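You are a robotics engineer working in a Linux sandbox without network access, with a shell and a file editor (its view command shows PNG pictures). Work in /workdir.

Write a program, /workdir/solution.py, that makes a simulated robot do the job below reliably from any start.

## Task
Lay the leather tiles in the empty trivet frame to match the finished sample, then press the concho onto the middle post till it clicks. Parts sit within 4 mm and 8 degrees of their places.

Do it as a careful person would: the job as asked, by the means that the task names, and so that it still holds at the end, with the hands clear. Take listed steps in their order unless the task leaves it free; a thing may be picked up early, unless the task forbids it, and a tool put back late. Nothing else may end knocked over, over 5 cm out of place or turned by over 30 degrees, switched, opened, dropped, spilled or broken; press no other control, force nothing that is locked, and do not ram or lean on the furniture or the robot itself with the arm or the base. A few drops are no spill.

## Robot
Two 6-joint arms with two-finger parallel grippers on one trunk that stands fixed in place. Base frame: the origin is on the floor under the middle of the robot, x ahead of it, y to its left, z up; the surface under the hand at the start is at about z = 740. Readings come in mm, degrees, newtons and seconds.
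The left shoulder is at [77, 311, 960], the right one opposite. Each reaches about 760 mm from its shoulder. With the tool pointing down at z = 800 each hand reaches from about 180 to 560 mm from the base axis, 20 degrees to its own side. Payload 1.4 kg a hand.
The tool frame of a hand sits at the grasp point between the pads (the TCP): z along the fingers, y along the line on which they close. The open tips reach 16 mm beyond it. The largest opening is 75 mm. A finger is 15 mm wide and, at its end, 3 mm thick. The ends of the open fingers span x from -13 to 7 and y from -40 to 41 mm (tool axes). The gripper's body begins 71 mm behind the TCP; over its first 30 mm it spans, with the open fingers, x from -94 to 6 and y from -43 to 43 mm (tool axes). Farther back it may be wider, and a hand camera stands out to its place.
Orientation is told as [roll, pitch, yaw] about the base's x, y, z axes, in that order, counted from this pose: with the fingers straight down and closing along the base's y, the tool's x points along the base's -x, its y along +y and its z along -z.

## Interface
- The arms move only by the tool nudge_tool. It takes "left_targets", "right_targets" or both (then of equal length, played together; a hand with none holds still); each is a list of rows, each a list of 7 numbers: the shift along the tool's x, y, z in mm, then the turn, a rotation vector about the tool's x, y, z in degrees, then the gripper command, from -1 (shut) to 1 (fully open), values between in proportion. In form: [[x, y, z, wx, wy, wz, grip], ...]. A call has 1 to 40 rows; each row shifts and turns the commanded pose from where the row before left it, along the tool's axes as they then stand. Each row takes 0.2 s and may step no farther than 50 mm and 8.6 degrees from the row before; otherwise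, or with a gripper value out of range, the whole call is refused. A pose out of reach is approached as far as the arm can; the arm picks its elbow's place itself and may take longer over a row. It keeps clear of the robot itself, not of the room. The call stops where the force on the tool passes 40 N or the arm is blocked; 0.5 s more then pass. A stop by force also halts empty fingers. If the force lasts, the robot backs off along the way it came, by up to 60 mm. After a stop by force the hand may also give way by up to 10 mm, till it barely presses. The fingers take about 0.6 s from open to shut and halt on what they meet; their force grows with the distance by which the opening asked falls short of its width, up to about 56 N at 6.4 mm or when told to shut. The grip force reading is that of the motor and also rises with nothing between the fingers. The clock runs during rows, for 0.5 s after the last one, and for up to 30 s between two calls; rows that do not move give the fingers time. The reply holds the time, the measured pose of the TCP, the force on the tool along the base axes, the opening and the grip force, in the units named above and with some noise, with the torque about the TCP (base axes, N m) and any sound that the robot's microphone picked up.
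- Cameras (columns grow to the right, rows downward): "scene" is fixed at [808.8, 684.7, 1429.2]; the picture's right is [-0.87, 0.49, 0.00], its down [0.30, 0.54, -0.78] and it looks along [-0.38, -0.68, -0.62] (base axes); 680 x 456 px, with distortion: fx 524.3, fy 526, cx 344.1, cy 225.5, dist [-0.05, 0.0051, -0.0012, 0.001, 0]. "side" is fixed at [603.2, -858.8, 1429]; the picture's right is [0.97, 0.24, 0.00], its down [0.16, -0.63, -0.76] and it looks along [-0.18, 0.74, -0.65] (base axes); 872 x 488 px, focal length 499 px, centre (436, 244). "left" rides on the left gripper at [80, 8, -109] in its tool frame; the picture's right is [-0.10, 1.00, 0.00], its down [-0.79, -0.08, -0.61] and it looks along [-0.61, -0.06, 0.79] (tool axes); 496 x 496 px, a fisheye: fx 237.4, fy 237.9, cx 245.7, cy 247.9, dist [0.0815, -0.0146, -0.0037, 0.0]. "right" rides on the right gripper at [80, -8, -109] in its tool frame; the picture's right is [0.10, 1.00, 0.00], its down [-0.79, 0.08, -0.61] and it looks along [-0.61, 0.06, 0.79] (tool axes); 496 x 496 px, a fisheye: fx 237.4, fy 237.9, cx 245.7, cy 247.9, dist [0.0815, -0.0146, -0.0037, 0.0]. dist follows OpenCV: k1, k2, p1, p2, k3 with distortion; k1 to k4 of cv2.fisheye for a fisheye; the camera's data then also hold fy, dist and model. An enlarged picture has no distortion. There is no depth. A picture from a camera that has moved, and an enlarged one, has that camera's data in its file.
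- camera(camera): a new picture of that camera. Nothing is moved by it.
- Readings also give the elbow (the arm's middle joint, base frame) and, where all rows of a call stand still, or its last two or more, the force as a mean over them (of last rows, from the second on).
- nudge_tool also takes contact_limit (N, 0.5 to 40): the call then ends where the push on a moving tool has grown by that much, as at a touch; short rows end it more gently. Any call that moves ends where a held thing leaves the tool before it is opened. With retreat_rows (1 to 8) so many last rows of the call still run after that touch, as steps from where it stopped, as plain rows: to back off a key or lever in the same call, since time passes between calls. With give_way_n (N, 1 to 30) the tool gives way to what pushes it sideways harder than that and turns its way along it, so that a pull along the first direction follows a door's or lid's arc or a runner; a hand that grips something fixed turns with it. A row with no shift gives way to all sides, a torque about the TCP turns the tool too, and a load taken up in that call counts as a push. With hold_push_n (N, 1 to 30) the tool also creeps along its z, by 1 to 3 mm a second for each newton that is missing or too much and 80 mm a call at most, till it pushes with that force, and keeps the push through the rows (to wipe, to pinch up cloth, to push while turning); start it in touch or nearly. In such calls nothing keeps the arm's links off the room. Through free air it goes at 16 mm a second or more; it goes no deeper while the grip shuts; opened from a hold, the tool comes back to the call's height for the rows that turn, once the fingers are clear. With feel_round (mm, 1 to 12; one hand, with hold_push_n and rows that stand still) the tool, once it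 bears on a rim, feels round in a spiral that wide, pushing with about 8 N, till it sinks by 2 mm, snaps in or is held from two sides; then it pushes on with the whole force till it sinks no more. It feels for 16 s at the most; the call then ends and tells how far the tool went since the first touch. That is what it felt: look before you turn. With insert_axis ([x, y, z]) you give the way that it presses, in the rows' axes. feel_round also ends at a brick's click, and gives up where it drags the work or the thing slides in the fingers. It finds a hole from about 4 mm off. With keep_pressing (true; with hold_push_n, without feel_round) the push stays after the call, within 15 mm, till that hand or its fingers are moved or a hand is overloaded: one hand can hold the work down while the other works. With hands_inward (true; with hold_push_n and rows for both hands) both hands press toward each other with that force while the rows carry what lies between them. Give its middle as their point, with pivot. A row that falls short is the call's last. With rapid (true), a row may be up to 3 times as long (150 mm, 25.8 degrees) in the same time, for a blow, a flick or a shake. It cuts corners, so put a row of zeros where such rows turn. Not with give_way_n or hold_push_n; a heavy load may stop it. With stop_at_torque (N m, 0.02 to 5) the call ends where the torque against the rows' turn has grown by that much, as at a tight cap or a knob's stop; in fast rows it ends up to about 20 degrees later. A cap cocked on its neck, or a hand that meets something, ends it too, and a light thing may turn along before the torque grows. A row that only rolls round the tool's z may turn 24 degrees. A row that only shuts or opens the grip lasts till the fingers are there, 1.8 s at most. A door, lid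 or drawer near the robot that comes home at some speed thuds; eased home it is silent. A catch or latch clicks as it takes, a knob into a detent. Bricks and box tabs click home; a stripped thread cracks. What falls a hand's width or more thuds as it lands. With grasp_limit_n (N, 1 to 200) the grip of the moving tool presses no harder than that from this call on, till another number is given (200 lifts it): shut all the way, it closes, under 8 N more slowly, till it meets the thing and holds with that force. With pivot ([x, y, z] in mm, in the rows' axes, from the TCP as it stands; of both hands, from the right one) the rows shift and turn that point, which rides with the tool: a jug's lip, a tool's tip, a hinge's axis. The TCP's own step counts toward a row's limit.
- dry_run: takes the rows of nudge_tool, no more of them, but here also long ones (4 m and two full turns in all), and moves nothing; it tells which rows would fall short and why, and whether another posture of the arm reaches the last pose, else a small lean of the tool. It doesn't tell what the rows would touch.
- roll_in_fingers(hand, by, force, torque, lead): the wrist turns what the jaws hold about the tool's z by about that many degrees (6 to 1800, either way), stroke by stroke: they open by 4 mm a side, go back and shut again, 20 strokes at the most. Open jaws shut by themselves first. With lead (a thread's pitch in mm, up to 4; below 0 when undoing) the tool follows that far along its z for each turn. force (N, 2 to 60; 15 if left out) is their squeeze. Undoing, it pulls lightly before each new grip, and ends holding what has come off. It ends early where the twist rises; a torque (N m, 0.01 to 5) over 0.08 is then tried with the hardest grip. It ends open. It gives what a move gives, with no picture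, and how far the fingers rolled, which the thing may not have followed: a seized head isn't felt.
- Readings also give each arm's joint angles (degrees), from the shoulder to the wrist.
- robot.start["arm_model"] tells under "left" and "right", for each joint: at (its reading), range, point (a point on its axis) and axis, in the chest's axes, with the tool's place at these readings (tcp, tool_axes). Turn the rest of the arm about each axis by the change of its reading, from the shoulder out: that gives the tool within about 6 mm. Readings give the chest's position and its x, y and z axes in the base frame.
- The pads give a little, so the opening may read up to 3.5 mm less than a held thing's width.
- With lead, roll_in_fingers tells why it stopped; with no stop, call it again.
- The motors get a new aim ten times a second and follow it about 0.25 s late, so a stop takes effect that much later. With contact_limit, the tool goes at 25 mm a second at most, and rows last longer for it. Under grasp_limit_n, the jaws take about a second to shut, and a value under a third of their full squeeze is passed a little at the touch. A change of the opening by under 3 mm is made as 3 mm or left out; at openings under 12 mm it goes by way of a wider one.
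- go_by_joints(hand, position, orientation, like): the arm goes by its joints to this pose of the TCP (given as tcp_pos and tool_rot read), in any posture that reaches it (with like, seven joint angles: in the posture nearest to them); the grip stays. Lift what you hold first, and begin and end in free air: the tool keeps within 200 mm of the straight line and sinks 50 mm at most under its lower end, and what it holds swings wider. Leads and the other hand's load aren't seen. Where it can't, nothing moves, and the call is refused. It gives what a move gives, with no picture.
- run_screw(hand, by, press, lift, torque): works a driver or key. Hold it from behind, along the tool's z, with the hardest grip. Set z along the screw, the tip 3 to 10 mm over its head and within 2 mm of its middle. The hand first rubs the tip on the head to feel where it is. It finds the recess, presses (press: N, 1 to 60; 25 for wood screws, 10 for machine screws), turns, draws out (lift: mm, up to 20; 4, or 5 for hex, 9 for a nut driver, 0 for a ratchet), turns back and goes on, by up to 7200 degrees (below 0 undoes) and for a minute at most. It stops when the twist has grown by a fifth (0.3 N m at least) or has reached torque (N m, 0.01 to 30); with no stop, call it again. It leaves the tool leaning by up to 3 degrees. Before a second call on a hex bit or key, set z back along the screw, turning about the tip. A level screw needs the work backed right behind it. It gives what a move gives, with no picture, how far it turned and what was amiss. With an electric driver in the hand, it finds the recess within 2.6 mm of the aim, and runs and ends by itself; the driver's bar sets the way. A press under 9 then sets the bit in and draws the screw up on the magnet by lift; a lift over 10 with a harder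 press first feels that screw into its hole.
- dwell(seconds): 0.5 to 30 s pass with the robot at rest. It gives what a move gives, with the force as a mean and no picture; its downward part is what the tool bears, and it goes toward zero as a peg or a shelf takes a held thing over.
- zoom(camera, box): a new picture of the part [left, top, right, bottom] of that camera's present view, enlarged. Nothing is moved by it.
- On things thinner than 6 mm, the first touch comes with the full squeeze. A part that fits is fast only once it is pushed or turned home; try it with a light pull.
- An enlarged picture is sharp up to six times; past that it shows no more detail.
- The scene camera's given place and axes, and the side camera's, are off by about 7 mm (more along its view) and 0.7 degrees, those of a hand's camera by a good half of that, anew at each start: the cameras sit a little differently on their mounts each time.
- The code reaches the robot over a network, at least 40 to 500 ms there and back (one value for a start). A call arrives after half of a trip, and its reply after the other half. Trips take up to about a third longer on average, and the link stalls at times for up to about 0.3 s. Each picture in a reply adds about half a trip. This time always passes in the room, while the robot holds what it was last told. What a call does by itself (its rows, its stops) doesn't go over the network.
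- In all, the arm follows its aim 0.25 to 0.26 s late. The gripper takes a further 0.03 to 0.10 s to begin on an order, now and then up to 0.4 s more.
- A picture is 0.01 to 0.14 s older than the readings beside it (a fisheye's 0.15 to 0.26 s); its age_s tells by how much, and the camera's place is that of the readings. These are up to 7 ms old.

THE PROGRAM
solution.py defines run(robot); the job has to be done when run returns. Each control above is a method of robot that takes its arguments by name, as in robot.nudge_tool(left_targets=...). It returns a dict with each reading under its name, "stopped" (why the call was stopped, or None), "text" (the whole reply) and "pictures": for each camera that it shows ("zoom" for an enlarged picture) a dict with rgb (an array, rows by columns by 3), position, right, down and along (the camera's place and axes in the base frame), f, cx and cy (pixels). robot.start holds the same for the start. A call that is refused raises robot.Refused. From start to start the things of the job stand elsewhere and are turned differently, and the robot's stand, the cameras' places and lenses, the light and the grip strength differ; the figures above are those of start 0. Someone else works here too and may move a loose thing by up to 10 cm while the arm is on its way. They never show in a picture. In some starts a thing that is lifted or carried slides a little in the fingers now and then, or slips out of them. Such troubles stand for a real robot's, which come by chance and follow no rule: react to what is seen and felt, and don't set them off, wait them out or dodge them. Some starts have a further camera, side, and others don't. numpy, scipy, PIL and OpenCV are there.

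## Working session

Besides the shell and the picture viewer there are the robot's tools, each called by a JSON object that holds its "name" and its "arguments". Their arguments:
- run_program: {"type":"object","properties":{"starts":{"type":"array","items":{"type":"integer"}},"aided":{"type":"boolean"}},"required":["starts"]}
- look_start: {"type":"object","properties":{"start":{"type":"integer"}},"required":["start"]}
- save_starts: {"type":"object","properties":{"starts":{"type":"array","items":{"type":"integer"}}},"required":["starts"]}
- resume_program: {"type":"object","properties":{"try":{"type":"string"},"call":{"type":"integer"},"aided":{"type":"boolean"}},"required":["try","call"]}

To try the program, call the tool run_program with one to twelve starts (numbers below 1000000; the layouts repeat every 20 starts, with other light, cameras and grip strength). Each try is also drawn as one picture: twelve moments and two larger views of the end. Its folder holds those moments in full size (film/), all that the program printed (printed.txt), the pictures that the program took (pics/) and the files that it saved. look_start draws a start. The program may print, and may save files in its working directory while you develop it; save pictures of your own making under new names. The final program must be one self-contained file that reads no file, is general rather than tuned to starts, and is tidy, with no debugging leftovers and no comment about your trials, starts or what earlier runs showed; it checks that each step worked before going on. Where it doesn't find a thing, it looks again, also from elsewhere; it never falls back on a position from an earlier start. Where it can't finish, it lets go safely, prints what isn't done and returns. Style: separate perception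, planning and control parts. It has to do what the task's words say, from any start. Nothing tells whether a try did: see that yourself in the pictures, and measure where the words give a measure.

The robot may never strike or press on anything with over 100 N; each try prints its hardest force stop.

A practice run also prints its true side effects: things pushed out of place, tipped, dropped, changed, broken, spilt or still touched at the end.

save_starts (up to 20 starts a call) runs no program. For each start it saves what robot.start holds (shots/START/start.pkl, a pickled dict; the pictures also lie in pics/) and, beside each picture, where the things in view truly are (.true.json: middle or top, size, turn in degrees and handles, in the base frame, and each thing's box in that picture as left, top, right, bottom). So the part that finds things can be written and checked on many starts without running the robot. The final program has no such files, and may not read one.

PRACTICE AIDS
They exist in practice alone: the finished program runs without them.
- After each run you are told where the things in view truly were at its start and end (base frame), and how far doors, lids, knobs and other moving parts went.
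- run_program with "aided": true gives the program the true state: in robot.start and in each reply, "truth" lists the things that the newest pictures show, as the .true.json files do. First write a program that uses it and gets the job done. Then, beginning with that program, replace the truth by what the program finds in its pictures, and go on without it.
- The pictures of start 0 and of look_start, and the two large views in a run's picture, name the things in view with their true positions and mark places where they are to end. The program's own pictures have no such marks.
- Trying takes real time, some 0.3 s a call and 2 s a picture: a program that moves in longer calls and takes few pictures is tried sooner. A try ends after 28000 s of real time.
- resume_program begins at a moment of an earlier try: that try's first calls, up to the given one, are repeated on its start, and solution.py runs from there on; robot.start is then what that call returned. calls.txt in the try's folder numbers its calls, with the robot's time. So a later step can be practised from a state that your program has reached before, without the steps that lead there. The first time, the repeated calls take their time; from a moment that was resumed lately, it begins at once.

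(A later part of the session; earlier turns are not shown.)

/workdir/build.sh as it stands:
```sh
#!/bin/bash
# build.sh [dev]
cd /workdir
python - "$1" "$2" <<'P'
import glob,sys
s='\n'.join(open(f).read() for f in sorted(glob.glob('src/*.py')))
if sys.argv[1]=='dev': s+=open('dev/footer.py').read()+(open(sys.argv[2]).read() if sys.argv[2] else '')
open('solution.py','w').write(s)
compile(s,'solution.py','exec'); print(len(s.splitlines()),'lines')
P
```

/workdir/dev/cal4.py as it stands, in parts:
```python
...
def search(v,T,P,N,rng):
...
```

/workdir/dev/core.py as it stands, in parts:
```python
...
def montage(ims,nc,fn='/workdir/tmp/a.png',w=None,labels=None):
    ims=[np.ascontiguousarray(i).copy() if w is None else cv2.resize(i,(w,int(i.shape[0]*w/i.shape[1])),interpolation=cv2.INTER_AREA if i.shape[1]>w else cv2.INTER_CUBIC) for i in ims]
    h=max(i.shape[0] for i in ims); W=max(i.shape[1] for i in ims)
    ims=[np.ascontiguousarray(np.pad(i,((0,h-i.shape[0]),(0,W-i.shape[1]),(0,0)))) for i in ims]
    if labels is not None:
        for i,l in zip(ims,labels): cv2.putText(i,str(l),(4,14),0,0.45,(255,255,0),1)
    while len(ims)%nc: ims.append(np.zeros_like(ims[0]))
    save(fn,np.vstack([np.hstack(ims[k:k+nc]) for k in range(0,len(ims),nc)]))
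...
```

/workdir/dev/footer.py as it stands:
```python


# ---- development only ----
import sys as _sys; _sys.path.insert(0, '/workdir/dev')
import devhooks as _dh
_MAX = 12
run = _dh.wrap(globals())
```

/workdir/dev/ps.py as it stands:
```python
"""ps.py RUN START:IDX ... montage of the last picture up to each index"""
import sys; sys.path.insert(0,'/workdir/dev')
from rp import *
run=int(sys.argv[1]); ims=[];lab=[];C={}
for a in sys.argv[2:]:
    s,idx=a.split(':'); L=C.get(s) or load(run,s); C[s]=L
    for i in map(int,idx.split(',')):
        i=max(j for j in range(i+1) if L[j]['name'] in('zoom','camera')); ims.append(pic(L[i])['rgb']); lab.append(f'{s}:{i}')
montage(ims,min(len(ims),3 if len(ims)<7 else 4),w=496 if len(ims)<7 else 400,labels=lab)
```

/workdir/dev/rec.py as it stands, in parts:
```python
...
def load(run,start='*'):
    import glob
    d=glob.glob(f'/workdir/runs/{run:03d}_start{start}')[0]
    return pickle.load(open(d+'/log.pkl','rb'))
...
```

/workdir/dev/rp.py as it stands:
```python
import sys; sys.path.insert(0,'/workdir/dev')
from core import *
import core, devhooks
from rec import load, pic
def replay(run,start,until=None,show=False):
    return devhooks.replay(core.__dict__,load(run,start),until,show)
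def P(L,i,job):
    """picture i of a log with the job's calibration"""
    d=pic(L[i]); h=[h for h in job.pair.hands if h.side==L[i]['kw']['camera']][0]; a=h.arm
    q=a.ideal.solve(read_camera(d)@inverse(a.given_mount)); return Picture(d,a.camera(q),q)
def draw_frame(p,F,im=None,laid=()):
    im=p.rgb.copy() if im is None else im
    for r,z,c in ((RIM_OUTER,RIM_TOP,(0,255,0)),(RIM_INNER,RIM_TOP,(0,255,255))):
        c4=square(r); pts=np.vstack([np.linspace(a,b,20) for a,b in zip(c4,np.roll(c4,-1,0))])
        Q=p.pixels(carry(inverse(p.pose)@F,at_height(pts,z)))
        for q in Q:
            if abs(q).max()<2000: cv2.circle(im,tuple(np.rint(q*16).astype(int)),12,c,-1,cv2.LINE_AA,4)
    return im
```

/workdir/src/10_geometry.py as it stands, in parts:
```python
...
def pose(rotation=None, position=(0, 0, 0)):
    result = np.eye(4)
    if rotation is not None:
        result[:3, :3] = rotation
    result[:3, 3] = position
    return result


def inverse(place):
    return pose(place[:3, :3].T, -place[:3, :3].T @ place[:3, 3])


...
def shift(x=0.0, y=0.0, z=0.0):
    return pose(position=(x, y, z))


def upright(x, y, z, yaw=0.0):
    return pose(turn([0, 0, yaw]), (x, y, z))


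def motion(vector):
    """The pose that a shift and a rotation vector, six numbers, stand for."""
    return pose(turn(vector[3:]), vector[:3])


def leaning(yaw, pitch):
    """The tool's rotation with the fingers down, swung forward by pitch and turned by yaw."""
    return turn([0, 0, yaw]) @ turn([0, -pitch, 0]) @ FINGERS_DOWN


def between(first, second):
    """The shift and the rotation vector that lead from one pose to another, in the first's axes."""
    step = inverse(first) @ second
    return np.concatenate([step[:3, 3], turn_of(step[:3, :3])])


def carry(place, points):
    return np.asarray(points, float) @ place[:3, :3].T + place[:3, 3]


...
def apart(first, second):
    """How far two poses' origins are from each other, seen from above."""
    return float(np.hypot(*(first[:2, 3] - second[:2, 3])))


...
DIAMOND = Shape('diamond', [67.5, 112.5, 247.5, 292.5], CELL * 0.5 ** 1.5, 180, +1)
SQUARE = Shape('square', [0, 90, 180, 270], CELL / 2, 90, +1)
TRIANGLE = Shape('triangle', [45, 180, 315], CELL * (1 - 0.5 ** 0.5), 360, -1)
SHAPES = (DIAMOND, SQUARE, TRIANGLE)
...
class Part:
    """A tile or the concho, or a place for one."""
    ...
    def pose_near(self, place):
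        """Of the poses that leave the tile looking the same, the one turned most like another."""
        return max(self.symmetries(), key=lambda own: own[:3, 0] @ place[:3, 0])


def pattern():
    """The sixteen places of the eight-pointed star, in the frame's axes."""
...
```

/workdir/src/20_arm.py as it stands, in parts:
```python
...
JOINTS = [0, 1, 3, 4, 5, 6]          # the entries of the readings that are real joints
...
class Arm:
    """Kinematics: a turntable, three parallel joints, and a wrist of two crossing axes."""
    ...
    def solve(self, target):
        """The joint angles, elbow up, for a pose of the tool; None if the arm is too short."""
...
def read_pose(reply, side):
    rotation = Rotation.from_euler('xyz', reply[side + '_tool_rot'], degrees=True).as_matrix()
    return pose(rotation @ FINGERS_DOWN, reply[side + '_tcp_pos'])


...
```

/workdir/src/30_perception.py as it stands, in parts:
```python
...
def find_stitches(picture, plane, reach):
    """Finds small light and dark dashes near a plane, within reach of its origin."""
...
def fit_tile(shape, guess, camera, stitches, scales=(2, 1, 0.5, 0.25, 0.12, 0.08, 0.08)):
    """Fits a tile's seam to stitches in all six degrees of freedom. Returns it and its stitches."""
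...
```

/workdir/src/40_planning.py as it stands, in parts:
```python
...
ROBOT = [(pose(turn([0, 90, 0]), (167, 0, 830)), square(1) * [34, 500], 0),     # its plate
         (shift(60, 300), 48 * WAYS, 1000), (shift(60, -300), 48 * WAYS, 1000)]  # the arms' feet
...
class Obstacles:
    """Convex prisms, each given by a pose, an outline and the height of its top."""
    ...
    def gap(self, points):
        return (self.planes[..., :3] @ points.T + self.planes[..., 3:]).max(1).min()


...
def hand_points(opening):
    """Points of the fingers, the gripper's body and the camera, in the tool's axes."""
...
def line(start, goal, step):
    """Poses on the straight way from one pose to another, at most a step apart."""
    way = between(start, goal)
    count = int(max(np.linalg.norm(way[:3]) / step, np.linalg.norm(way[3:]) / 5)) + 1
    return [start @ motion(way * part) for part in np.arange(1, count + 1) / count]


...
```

View /workdir/tmp/a.png

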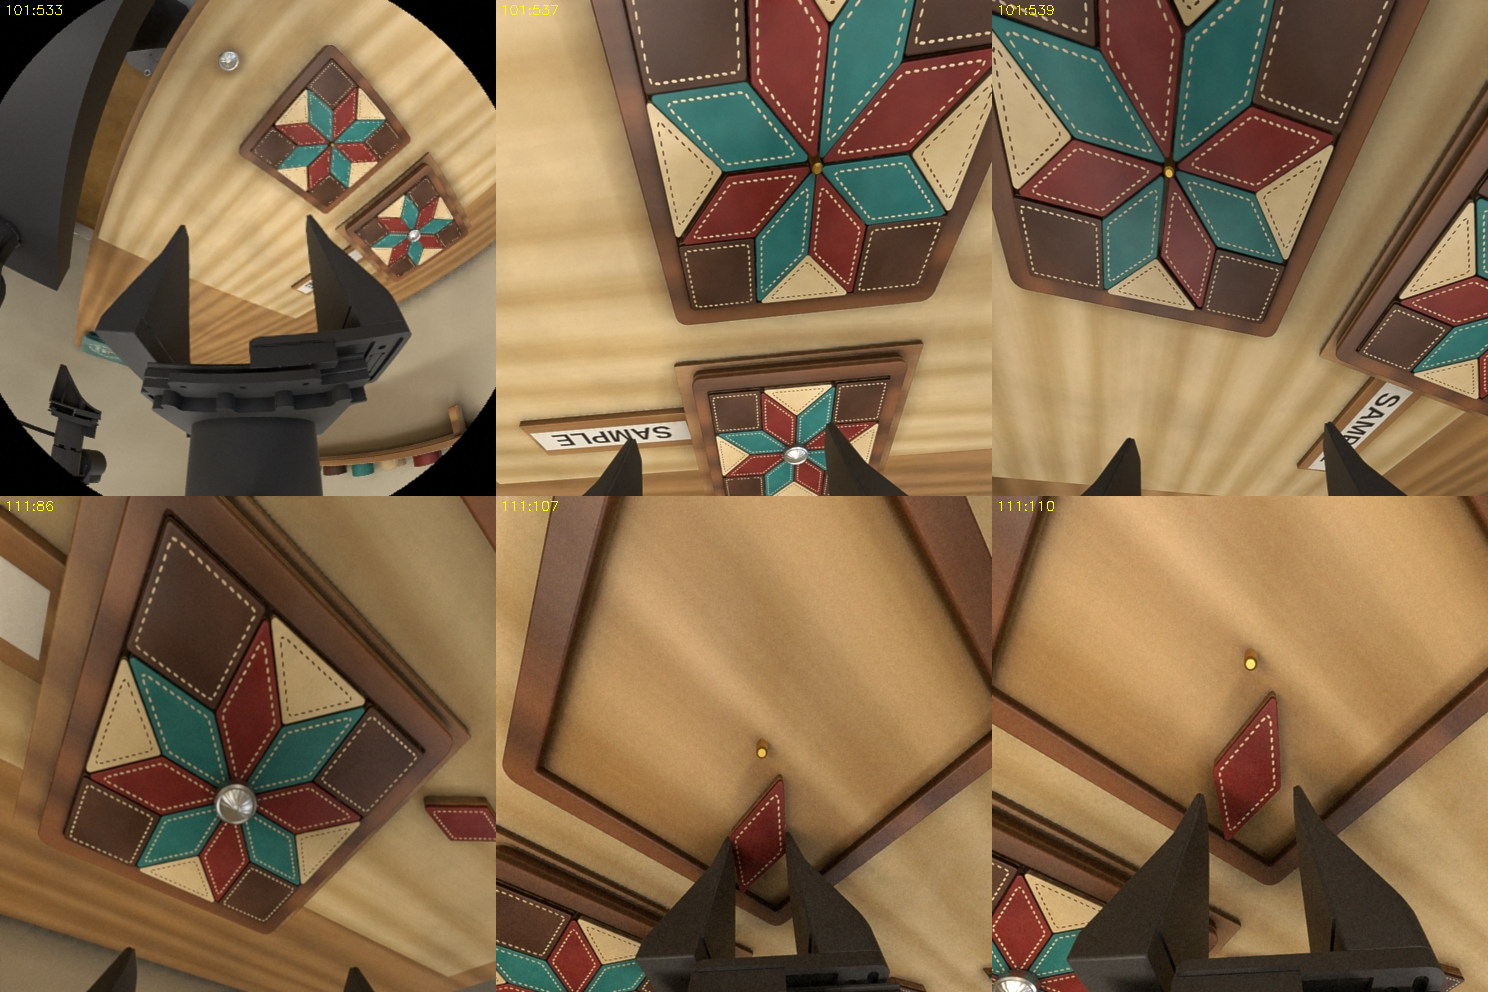

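```bash
cd /workdir; grep -E "frame|SURVEY" runs/020_start111/trace.txt | head -14| cut -c1-200; grep -E "frame|SURVEY" runs/020_start112/trace.txt | head -6| cut -c1-200; cat > tmp/t17.py <<'E'
import sys; sys.path.insert(0,'/workdir/dev')
from rp import *
ims=[]
for s,ii in ((111,(84,99)),(112,(84,239))):
    L=load(20,s)
    for i in ii:
        i=max(j for j in range(i+1) if L[j]['name']=='zoom')
        job=replay(20,s,i); p=P(L,i,job); ims.append(draw_frame(p,job.bench.frame.pose)); print(i,L[i]['kw'])
montage(ims,4,w=400)
E
python tmp/t17.py
```

```text
[80] SURVEY 27 -0.0 0.0 4.9 0.1 -1.0 0.0 0.0 1.0 -0.1 0.8 -1.4 2.0 0.0 -0.2 -0.0 | -0.0 0.0 4.4 0.0 -0.7 -0.0 -0.0 0.8 -0.1 1.2 -0.6 4.9 -0.3 -0.3 0.0
[84]   frame 369.4 1.1 768.3 d 0.0 0.0 0.0 0.0 0.0 0.0 [142 142  96 107] 0
[99]   frame 369.2 3.6 767.4 d -0.1 2.7 -0.8 0.0 0.0 -0.4 [95  0 84 32] 0
[101]   frame 369.5 4.5 767.4 d 0.3 0.9 -0.1 -0.0 0.0 -0.1 [101   0  68  37] 0
[103]   frame 369.2 3.9 767.5 d -0.3 -0.6 0.1 -0.1 0.0 -0.1 [104   0  48  44] 0
[105]   frame 369.0 3.6 767.6 d -0.3 -0.3 0.1 -0.0 -0.0 -0.1 [103   0  54  43] 0
[107]   frame 368.1 2.9 767.7 d -0.8 -0.7 0.1 0.0 0.0 -0.2 [105   0  33  45] 0
[110] SETBACK the frame is not where it was
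[113]   frame 367.9 0.2 768.6 d -0.2 -2.7 0.9 -0.1 -0.1 0.3 [136  54 129  71] 0
[122]   frame 369.5 2.7 767.9 d 0.7 4.2 -0.9 0.2 0.0 0.2 [101   0 109  49] 15
[124]   frame 369.7 3.1 767.8 d 0.1 0.4 -0.1 -0.0 -0.0 0.0 [99  0 98 39] 25
[126]   frame 369.5 3.0 767.7 d -0.2 -0.0 -0.1 -0.0 0.0 -0.1 [98  0 94 16] 30
[128]   frame 369.4 2.7 767.8 d -0.1 -0.3 0.1 -0.0 0.0 -0.1 [97  0 93 23] 22
[130]   frame 368.8 2.1 767.6 d -0.5 -0.6 -0.2 0.0 0.0 -0.1 [97  0 94 31] 16
[80] SURVEY 26 -0.0 0.0 5.7 0.0 -0.6 -0.0 0.0 0.9 -0.2 -2.0 -1.7 4.3 0.4 -0.3 0.0 | 0.0 -0.0 3.8 -0.2 -1.2 -0.0 0.0 0.9 -0.0 1.2 -0.1 -1.0 0.1 0.0 -0.0
[87]   frame 368.2 39.7 768.0 d 0.0 0.0 0.0 0.0 0.0 0.0 [ 71 135  24 134] 0
[101]   frame 367.8 37.6 767.8 d -0.7 -2.0 -0.3 -0.1 -0.1 -0.3 [ 51 114   0  62] 0
[103]   frame 366.8 37.6 767.6 d -1.0 0.1 -0.2 -0.0 0.1 -0.0 [ 53 108   0  64] 0
[105]   frame 366.8 37.4 767.4 d 0.0 -0.3 -0.1 -0.0 -0.0 0.0 [ 53 108   0  60] 0
[107]   frame 367.0 37.1 767.7 d 0.2 -0.2 0.3 -0.0 0.0 -0.0 [ 56 101   0  57] 0
84 {'camera': 'right', 'box': [128, 33, 354, 259]}
99 {'camera': 'left', 'box': [88, 32, 388, 332]}Traceback (most recent call last):
  File "/workdir/tmp/t17.py", line 8, in <module>
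    job=replay(20,s,i); p=P(L,i,job); ims.append(draw_frame(p,job.bench.frame.pose)); print(i,L[i]['kw'])
                                                              ^^^^^^^^^^^^^^^^^^^^
AttributeError: 'NoneType' object has no attribute 'pose'
```

View /workdir/tmp/a.png

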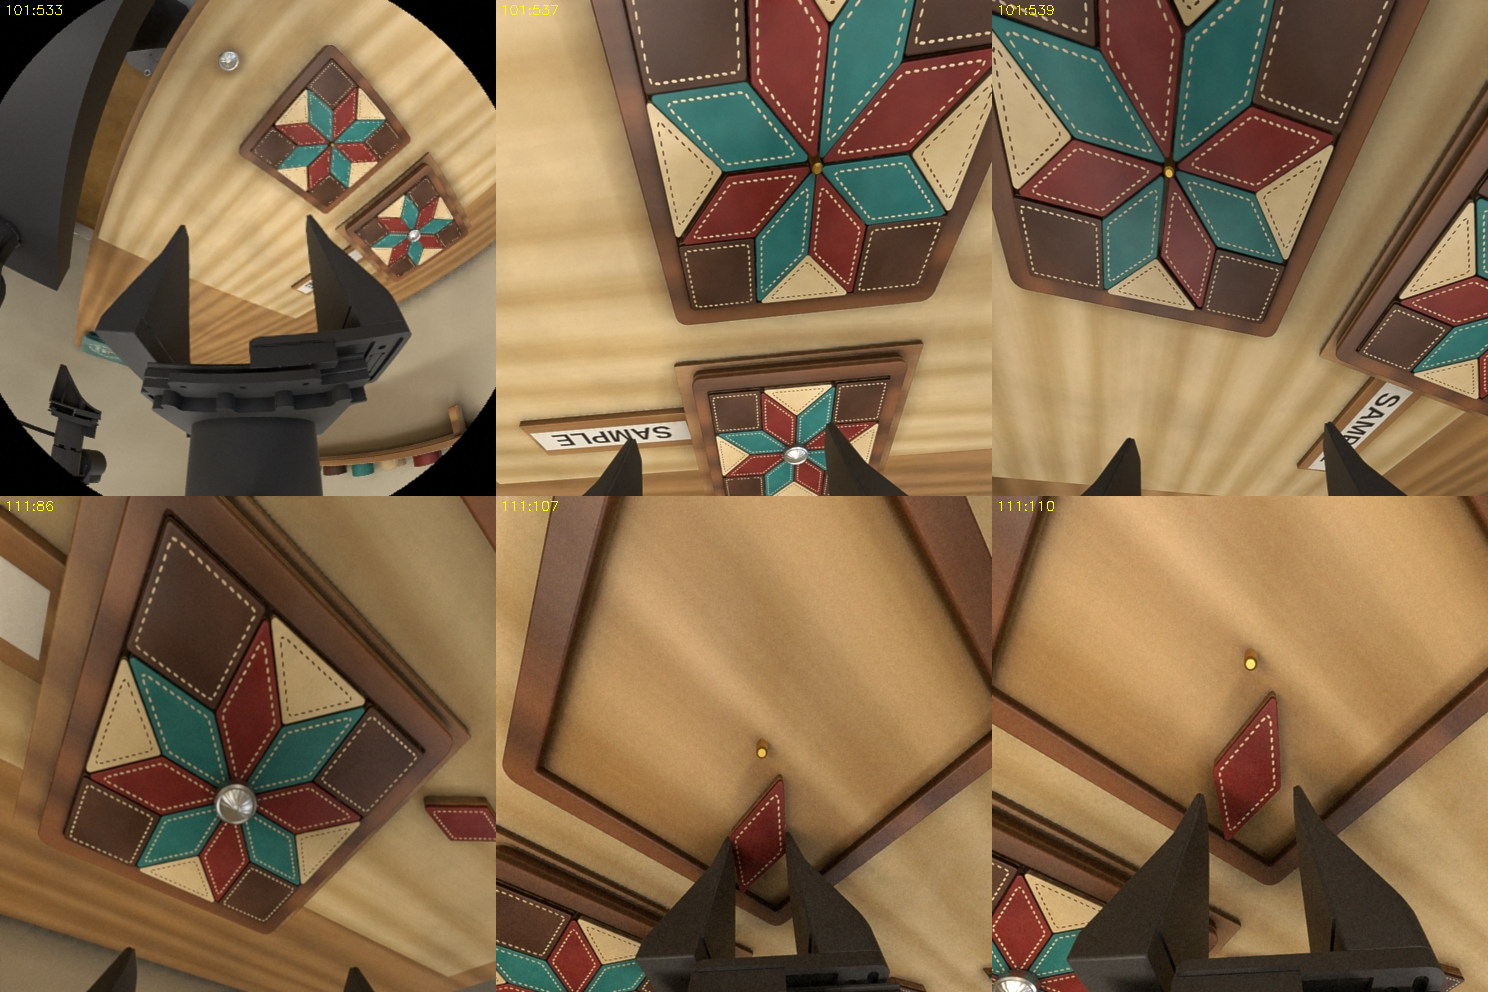

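```bash
cd /workdir; cat > tmp/t18.py <<'E'
import sys; sys.path.insert(0,'/workdir/dev')
from rp import *
for run,s,ii in ((20,104,(519,)),(20,107,(350,352,582)),(20,110,(390,419,420,422,424,576)),(19,14,(160,522,533))):
    L=load(run,s)
    for i in ii:
        r=L[i]['r']; side='left' if 'left_targets' in L[i]['kw'] else 'right'
        a=Arm(L[0]['r'],side); T=read_pose(r,side)
        print(s,i,side,len(L[i]['kw'][side+'_targets']),r[side+'_tcp_pos'],r[side+'_tool_rot'],'cam',np.round((T@shift(80,0,-109))[:3,3]),np.round(np.array(r[side+'_joint angles'])[JOINTS]),[ (k[-12:],str(v)[:230]) for k,v in r.items() if 'out of reach' in k][:1] if i in(519,350,419,160) else '',(r['stopped'] or '')[:200])
E
python tmp/t18.py
```

```text
104 519 right 31 [205.1, -99.6, 825.0] [1.5, 1.7, -43.6] cam [148. -49. 936.] [ 43.   5. 138.  36.  88.  86.] [(' the arm can', "row 28 (row 28: the arm would meet the robot's body; short by 6.0 mm and 0.0 degrees)")] 
107 350 right 6 [217.1, -293.1, 798.2] [1.9, 1.6, 90.3] cam [ 221. -370.  909.] [ 19.  -3. 155.  31.  91. -71.] [(' the arm can', "row 1 (row 1: the arm would meet the robot's body; short by 3.0 mm and 0.0 degrees)")] 
107 352 right 33 [211.5, -290.0, 816.1] [-2.7, -11.2, -88.7] cam [ 214. -190.  907.] [ -0. -12. 154.  40. 101.  89.]  
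107 582 right 22 [219.4, -107.7, 821.4] [0.6, 1.9, 87.1] cam [ 217. -184.  933.] [ 56.  16. 125.  41.  90. -31.]  
110 390 right 19 [229.4, -296.5, 809.5] [2.4, -2.0, 87.5] cam [ 230. -380.  916.] [ 13.  -4. 151.  35.  88. -74.]  stopped in row 18 (right hand): the arm was blocked (arm near the robot's body); the commanded pose is now the measured one
110 419 right 6 [217.7, -289.2, 794.5] [1.5, -11.9, 93.2] cam [ 226. -390.  885.] [  7.  -7. 157.  31.  78. -86.] [(' the arm can', "row 3 (row 3: the arm would meet the robot's body; short by 3.0 mm and 0.0 degrees)")] 
110 420 right 25 [215.7, -291.3, 795.6] [4.9, -10.4, 82.9] cam [ 213. -390.  888.] [  7.  -4. 154.  32.  79. -77.]  
110 422 right 36 [207.7, -278.6, 826.1] [-4.2, -17.7, -85.4] cam [ 207. -169.  905.] [ 11. -12. 151.  47. 107.  98.]  
110 424 right 32 [215.0, -287.5, 811.7] [2.4, -2.0, 93.7] cam [ 225. -371.  918.] [ 18.  -8. 154.  36.  88. -76.]  
110 576 right 23 [219.5, -103.1, 817.7] [3.3, 0.0, 92.3] cam [ 229. -183.  927.] [ 55.  17. 125.  40.  87. -37.]  
14 160 right 23 [218.3, -200.3, 802.7] [7.1, -1.9, 76.5] cam [ 212. -285.  908.] [ 35.   8. 141.  34.  83. -42.] [(' the arm can', "row 22 (row 22: the arm would meet the robot's body; short by 7.0 mm and 0.0 degrees)")] 
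14 522 left 20 [212.3, 99.0, 816.8] [-1.9, 2.7, -55.8] cam [173. 163. 929.] [ 52.  20. 122.  41.  88.  -4.]  
14 533 left 14 [213.7, 94.7, 828.1] [-3.9, -6.2, -76.5] cam [200. 185. 928.] [ 53.  12. 128.  36.  84. -23.]  
```

```bash
cd /workdir; cat > dev/exp5.py <<'E'
def run(robot):
    import pickle, re
    out=[]
    T0=read_pose(robot.start,'right')
    for y in (-120,-300):
      for z in (770,800,830,860):
        for pitch in (-30,-15,0,20):
            for yaw in (-90,-60,-30,0,30,60,90,120):
                if y==-300 and (z>800 or pitch not in(0,-30)): continue
                R=leaning(yaw,pitch)
                ps=[T0,pose(R,(330,y,z+40)),pose(R,(300,y,z))]+[pose(R,(x,y,z)) for x in np.arange(280,135,-4)]
                rows=[[*between(a,b).tolist(),0.3] for a,b in zip(ps,ps[1:])]
                try: r=robot.dry_run(right_targets=rows)
                except robot.Refused as e: r={'text':'REF '+str(e)}
                out.append((y,z,pitch,yaw,[p[0,3] for p in ps[1:]],r))
    pickle.dump(out,open('dry.pkl','wb')); print(str(out[0][-1])[:900])
E
./build.sh dev dev/exp5.py
```

```text
1930 lines
```

{"name": "run_program", "arguments": {"starts": [0], "aided": true}}

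```text
start 0: the program ran to its end; ended at 27 s after 160 calls; force stops 0; side effects: none; picture: runs/021_start0/film.png
truly, at the start (base frame, mm): leather diamond tile middle [299.0, 48.0, 754.0], turned -132.0 degrees; leather diamond tile middle [350.0, -290.0, 754.0], turned -82.0 degrees; leather diamond tile middle [429.0, -285.0, 754.0], turned -84.0 degrees; leather diamond tile middle [534.0, 151.0, 754.0], turned -3.0 degrees; leather diamond tile middle [309.0, 293.0, 754.0], turned -63.0 degrees; leather diamond tile middle [572.0, -478.0, 754.0], turned 152.0 degrees; leather diamond tile middle [613.0, 82.0, 754.0], turned 78.0 degrees; leather diamond tile middle [321.0, -504.0, 754.0], turned -59.0 degrees; leather triangle tile middle [345.0, 195.0, 754.0], turned 6.0 degrees; leather triangle tile middle [481.0, 58.0, 754.0], turned 14.0 degrees; leather triangle tile middle [282.0, -196.0, 754.0], turned 170.0 degrees; leather triangle tile middle [512.0, -360.0, 754.0], turned -19.0 degrees; leather square tile middle [575.0, 250.0, 754.0], turned -27.0 degrees; leather square tile middle [429.0, 237.0, 754.0], turned 80.0 degrees; leather square tile middle [265.0, -290.0, 754.0], turned -45.0 degrees; leather square tile middle [350.0, -405.0, 754.0], turned -44.0 degrees
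truly, at the end (base frame, mm): leather diamond tile middle [299.0, 48.0, 754.0], turned -132.0 degrees; leather diamond tile middle [350.0, -290.0, 754.0], turned -82.0 degrees; leather diamond tile middle [429.0, -285.0, 754.0], turned -84.0 degrees; leather diamond tile middle [534.0, 151.0, 754.0], turned -3.0 degrees; leather diamond tile middle [309.0, 293.0, 754.0], turned -63.0 degrees; leather diamond tile middle [572.0, -478.0, 754.0], turned 152.0 degrees; leather diamond tile middle [613.0, 82.0, 754.0], turned 78.0 degrees; leather diamond tile middle [321.0, -504.0, 754.0], turned -59.0 degrees; leather triangle tile middle [345.0, 195.0, 754.0], turned 6.0 degrees; leather triangle tile middle [481.0, 58.0, 754.0], turned 14.0 degrees; leather triangle tile middle [282.0, -196.0, 754.0], turned 170.0 degrees; leather triangle tile middle [512.0, -360.0, 754.0], turned -19.0 degrees; leather square tile middle [575.0, 250.0, 754.0], turned -27.0 degrees; leather square tile middle [429.0, 237.0, 754.0], turned 80.0 degrees; leather square tile middle [265.0, -290.0, 754.0], turned -45.0 degrees; leather square tile middle [350.0, -405.0, 754.0], turned -44.0 degrees
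{'stopped': None, 'text': "right hand would fall short: row 17, 18, 19, 20, 21, 22, 23, 24, 25, 26, 27, 28, 29, 30, 31, 32, 33, 34, 35, 36, 37, 38, 39 (row 17: the arm would meet the robot's body; short by 3.0 mm and 0.0 degrees; no clear posture reaches the last pose from here)", 'right hand would fall short': "row 17, 18, 19, 20, 21, 22, 23, 24, 25, 26, 27, 28, 29, 30, 31, 32, 33, 34, 35, 36, 37, 38, 39 (row 17: the arm would meet the robot's body; short by 3.0 mm and 0.0 degrees; no clear posture reaches the last pose from here)", 'truth': [{'name': 'leather diamond tile', 'centre': [299.0, 48.0, 754.0], 'size': [75.0, 33.0, 11.0], 'yaw': -132.0, 'tilt': 0, 'foot_top_z': [749.0, 760.0]}, {'name': 'leather diamond tile', 'centre': [350.0, -290.0, 754.0], 'size': [75.0, 33.0, 11.0], 'yaw': -82.0, 'tilt': 0, 'foot_top_z': [749.0, 760.0]}, {'name': 'leather diamond tile', 'centre': [429.0
```

```bash
cd /workdir; cat > tmp/t19.py <<'E'
import sys,re; sys.path.insert(0,'/workdir/dev')
from core import *
D=pickle.load(open('runs/021_start0/dry.pkl','rb')); tab={}; data=[]
for y,z,p,yaw,xs,r in D:
    m=re.search(r'\(row (\d+): (.*?); short by ([\d.]+) mm',r['text'])
    if m and 'body' in m[2]:
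        x=xs[int(m[1])-1]+float(m[3]); data.append((y,z,p,yaw,x)); s='%3.0f'%x
        ob=Obstacles(ROBOT,0); s+='(%3.0f)'%ob.gap(carry(pose(leaning(yaw,p),(x,y,z)),hand_points(49)))
    else: s='   --   '
    tab.setdefault((y,z,p),[]).append(s)
for k,v in tab.items(): print('%5d %4d %4d'%k,' '.join(v))
pickle.dump(data,open('tmp/keep.pkl','wb'))
E
python tmp/t19.py
```

```text
 -120  770  -30 227( 17) 208( 11) 183(  2) 160(  1) 184(  3) 208( 11) 227( 17) 267(  1)
 -120  770  -15    --    214( 14) 188(  1) 166(  1) 188(  1) 215( 15) 227( 17) 271( 10)
 -120  770    0    --    221(  1) 201(  1) 171( -2) 202(  1) 222(  1) 227( 17) 264( 13)
 -120  770   20    --    251( -1) 293(  4) 308( 15) 285( -4) 233(-19) 227( 17) 252( 16)
 -120  800  -30 227( 17) 208( 10) 194(  3) 176(  0) 194(  3) 208( 10) 227( 17) 275(  9)
 -120  800  -15    --    214( 14) 191(  2) 173( -2) 191(  2) 215( 15) 227( 17) 271( 10)
 -120  800    0    --    221( 14) 201(  7) 171( -4) 202(  8) 222( 15) 227( 17) 264( 13)
 -120  800   20    --    231( -9) 219( -9) 193( -9) 219( -9) 232( -9) 227( 17) 234( 20)
 -120  830  -30 227( 17) 207(  9) 197(  4) 179( -2)    --       --    227( 17) 275(  9)
 -120  830  -15    --    209(  9) 193(  2) 176( -2) 193(  2) 208(  8) 226( 16) 268( 10)
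 -120  830    0    --    212(  9) 196(  4) 171( -4) 196(  4) 212(  9) 216( 12) 232( 26)
 -120  830   20    --    219( 12) 206(  7) 182( -0) 206(  7) 218( 11) 217( 12) 219( 18)
 -120  860  -30 223( 13) 207(  9) 197(  4)    --       --       --    222( 12) 266( 10)
 -120  860  -15    --    205(  7) 193(  2) 176( -2) 193(  2) 205(  7) 208(  8) 214( 12)
 -120  860    0    --    205(  6) 192(  2) 171( -4) 192(  2) 205(  6) 207(  8) 210(  8)
 -120  860   20    --    205(  6) 191(  0) 171( -3) 191(  0) 205(  6) 207(  8) 208(  7)
 -300  770  -30 227( 17) 208( 11) 183(  2) 160(  1) 183(  2) 208( 11) 227( 17) 267(  1)
 -300  770    0 227( 17) 221(  1) 201(  1) 206( -2) 202(  1) 222(  1) 227( 17) 264( 13)
 -300  800  -30 227( 17) 208( 10) 194(  3) 176(  0) 194(  3) 208( 10) 227( 17) 275(  9)
 -300  800    0 227( 17) 221( 14) 201(  2) 217(  9) 202(  2) 222( 15) 227( 17) 264( 13)
```

```bash
cd /workdir; cat > tmp/t20.py <<'E'
import sys; sys.path.insert(0,'/workdir/dev')
from rp import *
for s,i in ((105,219),(105,392),(113,168)):
    L=load(20,s); job=replay(20,s,i); b=job.bench
    j=max(j for j in range(i+1) if L[j]['name']=='zoom' and L[j-1]['name']!='zoom'); p=P(L,j,job); st=find_stitches(p,b.frame.pose,100)
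    for sl,t in b.laid.items():
        f=fit_tile(t.shape,b.frame.pose@t.pose,p.pose,st)[0]
        print(s,j,b.slots.index(sl),'q %.2f'%f.quality,between(sl.pose,inverse(b.frame.pose)@f.pose_near(b.frame.pose@sl.pose)).round(1))
E
python tmp/t20.py;  grep -E "^\[(39[2-9]|4[0-2][0-9])\]" runs/020_start105/trace.txt | grep -v " frame " | cut -c1-140; python dev/ps.py 20 105:219,392,402
```

```text
105 219 0 q 0.67 [ 0.1  3.   1.   0.5  0.  -0.2]
105 219 1 q 0.85 [ 4.8 -0.3  1.   0.3 -0.   0.1]
105 392 2 q 0.67 [-1.8  0.4  0.   1.6  0.3  0.1]
105 392 1 q 0.93 [ 3.7 -2.8  0.   0.1  0.   0.1]
105 392 0 q 0.93 [ 1.2  0.3 -0.  -0.2 -0.   0.2]
105 392 3 q 0.62 [-1.2  0.6  0.2 -0.1  0.1  0.2]
105 392 4 q 0.93 [ 0.1  0.8  0.2  0.1 -0.1  0. ]
105 392 5 q 0.93 [ 0.5 -0.5  0.2 -0.1 -0.2 -0.2]
105 392 6 q 0.93 [-0.1 -1.7  0.2 -0.1 -0.1 -0.1]
113 168 0 q 0.00 [  2.2  -6.2  -1.5   1.6 -13.7  11.9]
113 168 1 q 0.88 [ 1.3 -2.2 -0.1 -0.1  0.8 -0.1]
[392] SETBACK a diamond seems out of place
[395] NOTE inspect laid 7 worst 2.0 mm 0.4 deg loose 9 strays [('diamond', '19.8 41.7 0.1', 0)]
[395] TAKE left diamond teal 490 -65 768 pitch 38 slot 1 cost 78
[398]   tile 487.8 -66.9 768.9 tilt 0.6 q 0.93 d 2.3 -1.2 0.4 0.4 -0.8 -0.3 tips -9.8 -0.7 20.3
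[400]   tile 486.7 -68.2 769.3 tilt 0.7 q 0.93 d 1.7 -0.5 0.4 0.1 -0.1 -0.2 tips -7.6 -2.6 6.2
[402] SETBACK the diamond has moved
[405] NOTE inspect laid 7 worst 1.9 mm 0.3 deg loose 9 strays [('diamond', '19.9 41.6 0.0', 0)]
[405] TAKE left diamond teal 489 -66 768 pitch 38 slot 1 cost 85
[408]   tile 488.0 -66.9 769.3 tilt 0.7 q 0.93 d 0.8 -0.7 1.2 0.3 -0.5 0.0 tips -8.4 -3.9 19.5
[410]   tile 488.1 -66.3 769.4 tilt 0.6 q 0.93 d -0.6 -0.1 0.1 -0.2 -0.0 0.0 tips -5.7 -0.0 7.3
[412]   tile 487.9 -66.4 769.1 tilt 0.5 q 0.93 d 0.1 -0.2 -0.3 0.1 0.1 0.1 tips -6.1 -1.7 -1.1
[414] SETBACK the diamond has moved
[417] NOTE inspect laid 8 worst 4.7 mm 0.4 deg loose 8 strays []
[417] TAKE left square  647 249 762 pitch 30 slot 8 cost 25
[420]   tile 645.1 249.7 760.3 tilt 0.1 q 1.00 d -0.9 1.4 -1.4 0.1 -0.0 0.1 tips 3.1 -0.6 24.3
[422]   tile 645.2 249.3 761.2 tilt 0.2 q 1.00 d -0.1 -0.4 0.8 -0.1 -0.0 -0.1 tips -2.2 3.0 4.0
[424]   tile 644.6 247.9 760.0 tilt 0.0 q 1.00 d -1.1 -1.0 -1.2 0.1 0.1 -0.1 tips 1.2 0.7 9.5
[426]   tile 644.9 247.8 760.7 tilt 0.1 q 1.00 d 0.2 -0.2 0.7 -0.1 -0.0 -0.1 tips 0.3 0.0 7.1
[428]   tile 644.6 248.0 760.0 tilt 0.1 q 1.00 d -0.1 0.3 -0.7 0.0 0.0 0.1 tips -0.6 0.2 -1.9
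[429]   held w 43.1 of 43.8 F 16.6
```

View /workdir/tmp/a.png

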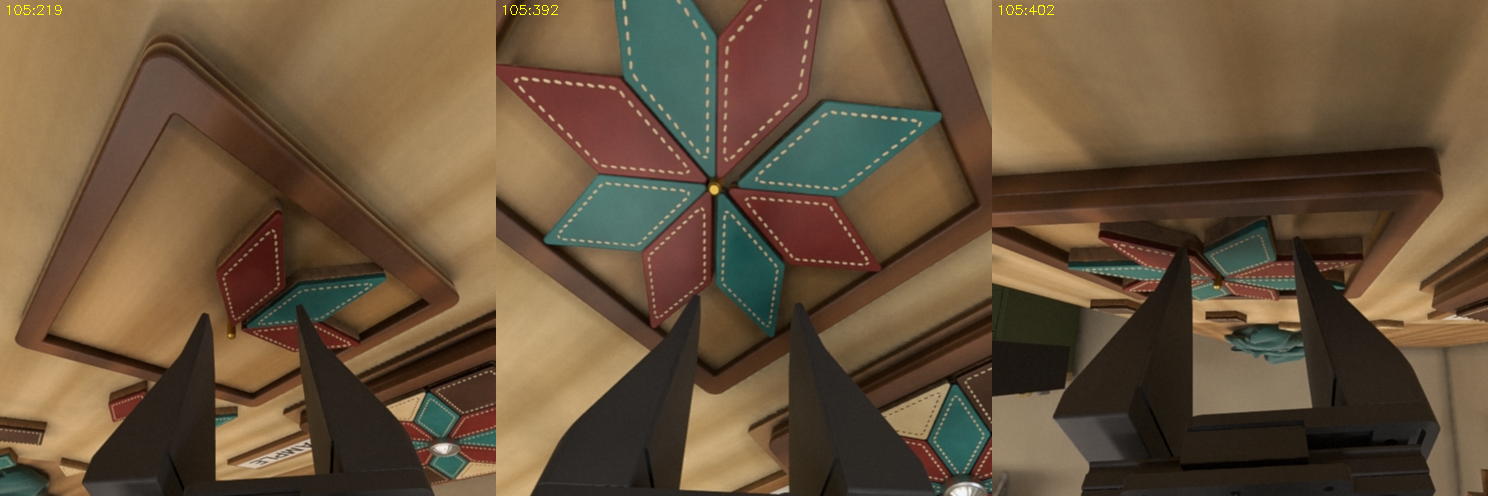

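```bash
cd /workdir; grep -E "^\[(1[5-9][0-9]|2[01][0-9])\]" runs/020_start105/trace.txt | grep -E "steer|TAKE|LAID" | sed -n '/slot 1/,$p'| cut -c1-125; cat > dev/fin.py <<'E'
"""fin.py RUN...: true final errors from the truth in the logs (aided) or result text"""
import sys,glob,re; sys.path.insert(0,'/workdir/dev')
from core import *
def errors(things):
    C=np.array([t[1] for t in things]); c=np.array([min((375,425,475),key=lambda x:abs(x-C[:,0].mean())),round((C[:,1].mean()+5)/10)*10-5])
    out=[]
    for name,p,yaw in things:
        sh=[x for x in SHAPES if x.name in name][0]
        T=upright(*(np.array(p[:2])-c),0,yaw+{DIAMOND:0,SQUARE:45,TRIANGLE:180}[sh])@shift(-1.95 if sh is TRIANGLE else 0); t=Part(sh,T)
        sl=min((s for s in pattern() if s.shape is sh),key=lambda s:apart(s.pose,T)); m=between(sl.pose,t.pose_near(sl.pose))
        out.append((np.hypot(*m[:2]),abs(m[5]),p[2]-762,sh.name[0],m[0]))
    return out
if __name__=='__main__':
  for run in sys.argv[1:]:
    for d in sorted(glob.glob(f'/workdir/runs/{int(run):03d}_start*')):
        print(d.split('/')[-1],sorted(x.split('/')[-1] for x in glob.glob(d+'/*') if 'ckpt' not in x)); break
E
python dev/fin.py 20; tail -3 runs/020_start105/calls.txt | cut -c1-200
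```

```text
020_start101 ['calls.txt', 'film', 'film.png', 'log.pkl', 'pics', 'printed.txt', 'solution.py', 'trace.txt']
736 959.0 s nudge_tool
737 959.2 s zoom
738 964.7 s nudge_tool
```

```bash
cd /workdir; grep -E "steer|TAKE|LAID|relea" runs/020_start105/trace.txt | awk -F'[][]' '$2>140 && $2<222' | cut -c1-125; python - <<'E'
import sys; sys.path.insert(0,'/workdir/dev')
from rp import *
L=load(20,105); print([ (i,len(l['r'].get('truth',[]))) for i,l in enumerate(L)][-6:])
E
```

```text
[141]  steer z 8.5 miss 0.2 0.2 -0.1 -0.1 0.1 -0.3 lag 0.0 0.7 -0.3 aim-read 0.1 0.4 -0.2 F -0 -0 -1
[143]  steer z 0.0 miss 0.7 0.2 1.0 0.3 0.0 -0.3 lag 0.0 0.7 -0.3 aim-read -0.3 -0.4 -1.2 F 0 0 -0
[148]   released 0.8 2.4 -0.0 0.0 -0.3 -2.3 q 0.93
[148] LAID 0.8 2.4 -2.3
[148] TAKE right diamond teal 395 -255 760 pitch 0 slot 1 cost 9
[161]  steer z 14.0 miss 1.4 -0.5 1.9 -0.0 -0.3 0.4 lag 0.8 0.2 -0.6 aim-read 0.3 -0.2 -1.3 F 0 1 -0
[163]  steer z 14.0 miss 1.4 -0.3 0.9 -0.0 -0.5 -0.0 lag 0.4 -0.4 -1.1 aim-read 0.1 -0.7 -1.5 F -0 1 0
[165]  steer z 14.0 miss 1.3 -0.2 0.4 0.4 -0.2 0.0 lag -0.2 -0.4 -1.3 aim-read -0.5 -0.4 -1.4 F -0 1 1
[167]  steer z 14.0 miss -1.3 0.4 -2.2 -0.1 0.3 -0.0 lag 0.4 -0.4 -0.3 aim-read 0.8 -0.4 0.3 F 1 0 0
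[169]  steer z 14.0 miss 1.0 -1.1 1.8 -0.2 -0.4 -0.1 lag -0.6 -0.1 -1.1 aim-read -1.3 0.1 -1.6 F -2 -1 -0
[171]  steer z 8.5 miss 0.6 -1.0 0.0 -0.3 0.3 0.1 lag -0.8 -0.3 -1.0 aim-read -1.1 -0.5 -0.8 F -2 -1 -1
[173]  steer z 8.5 miss -0.5 3.1 -2.1 0.3 0.7 0.2 lag 0.5 -0.3 -0.1 aim-read 1.3 -0.3 0.6 F 1 1 -1
[175]  steer z 8.5 miss -0.4 0.8 -0.6 -0.2 0.0 -0.1 lag 0.8 -0.0 0.1 aim-read 1.1 0.1 0.2 F 2 1 -0
[177]  steer z 8.5 miss -0.6 0.7 -0.6 -0.3 -0.1 -0.1 lag 1.5 0.1 0.5 aim-read 1.9 0.2 0.8 F 2 1 0
[179]  steer z 8.5 miss 2.0 -1.3 2.3 0.2 -0.4 -0.3 lag 0.6 -0.6 -0.5 aim-read 0.0 -1.1 -1.2 F -1 -1 0
[181]  steer z 8.5 miss -1.1 0.5 -1.8 -0.0 -0.3 0.1 lag 1.1 -0.6 -0.0 aim-read 1.4 -0.5 0.3 F 3 2 -1
[183]  steer z 6.3 miss 1.8 -1.4 1.7 0.2 -0.3 0.1 lag 1.1 -0.6 -0.0 aim-read -0.0 -1.4 -0.6 F -2 -1 0
[188]   released 0.9 -0.7 -0.1 -0.0 -0.1 -0.0 q 0.93
[188] LAID 0.9 -0.7 -0.0
[188] TAKE left diamond red 442 286 760 pitch 20 slot 2 cost 14
[202]  steer z 14.0 miss -2.4 -0.1 -1.6 -0.3 0.3 0.0 lag -0.6 -0.9 -1.1 aim-read -0.3 -1.8 -0.6 F 1 -1 0
[204]  steer z 14.0 miss -1.6 0.3 -0.6 -0.3 0.1 0.1 lag -0.4 -1.7 -0.7 aim-read -0.2 -2.3 -0.4 F -0 1 0
[206]  steer z 14.0 miss 0.9 1.5 1.7 -0.1 -0.3 0.1 lag -1.0 -1.3 -1.5 aim-read -1.4 -1.0 -2.0 F -1 2 0
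[208]  steer z 14.0 miss -1.7 0.6 -2.6 0.1 0.0 0.1 lag -0.6 -1.7 -0.5 aim-read -0.4 -2.0 0.2 F 2 -1 0
[210]  steer z 14.0 miss 0.7 0.8 0.5 0.3 -0.2 0.0 lag -1.1 -1.5 -0.4 aim-read -1.4 -1.4 -0.4 F -1 1 0
[212]  steer z 8.5 miss 1.4 -0.4 0.9 0.2 0.1 -0.0 lag -1.2 -1.2 -0.6 aim-read -1.2 -0.6 -1.0 F -2 2 -1
[214]  steer z 8.5 miss 0.3 -0.5 0.6 0.0 0.1 -0.0 lag -1.1 -0.9 -1.0 aim-read -1.0 -0.7 -1.3 F 0 2 0
[216]  steer z 2.8 miss 0.1 -0.6 0.1 0.1 0.2 -0.0 lag -1.1 -0.9 -1.0 aim-read -0.9 -1.4 -1.1 F 1 -0 -1
[(733, 16), (734, 16), (735, 16), (736, 16), (737, 16), (738, 16)]
```

```bash
cd /workdir; cat > dev/jd.py <<'E'
"""joint data of moves from logs"""
import sys; sys.path.insert(0,'/workdir/dev')
from rp import *
def moves(run,s):
    L=load(run,s); st=L[0]['r']; out=[]
    A={h:Arm(st,h) for h in('left','right')}; aim={h:read_pose(st,h) for h in A}; rd={h:A[h].solve(aim[h]) for h in A}
    for i,l in enumerate(L):
        if l['name']!='nudge_tool': continue
        h='left' if 'left_targets' in l['kw'] else 'right'; r=l['r']; path=[A[h].solve(aim[h])]
        for row in l['kw'][h+'_targets']:
            aim[h]=aim[h]@motion(np.array(row[:6])); path.append(A[h].solve(aim[h]))
        R=read_pose(r,h); q=A[h].solve(R); bad=bool(r['stopped']) or any('out of reach' in k for k in r)
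        if bad: aim[h]=R
        elif q is not None and rd[h] is not None and all(p is not None for p in path): out.append(dict(i=i,h=h,path=np.array(path),q0=rd[h],q=q,w=r[h+'_gripper_width'],z=R[2,3],F=r[h+'_contact_force'],run=(run,s),qr=np.array(r[h+'_joint angles'])[JOINTS]))
        rd[h]=q
    return out
if __name__=='__main__':
    M=sum([moves(20,s) for s in (101,102,104,105,106,107,108,109,110,113)],[]); pickle.dump(M,open('/workdir/tmp/moves.pkl','wb')); print(len(M))
E
python dev/jd.py; cat > tmp/t21.py <<'E'
import sys; sys.path.insert(0,'/workdir/dev')
from core import *
M=pickle.load(open('tmp/moves.pkl','rb'))
W=260;H=200; rows=[]
for s,h in ((105,'right'),(105,'left'),(108,'right')):
    X=[m for m in M if m['run'][1]==s and m['h']==h and m['z']<800 and np.abs(m['path'][-1]-m['path'][0]).max()>1e-3]
    ims=[]
    for j in range(6):
        im=np.full((H,W,3),255,np.uint8); cv2.line(im,(0,H//2),(W,H//2),(200,200,200)); cv2.line(im,(W//2,0),(W//2,H),(200,200,200))
        for m in X:
            d=m['q'][j]-m['q0'][j]; e=m['path'][-1][j]-m['q'][j]
            cv2.circle(im,(int(W/2+np.clip(d,-1.25,1.25)*100),int(H/2-e*150)),1,(0,0,255),-1)
        ims.append(im)
    rows+=ims
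montage(rows,6,labels=None)
E
python tmp/t21.py
```

```text
3687
```

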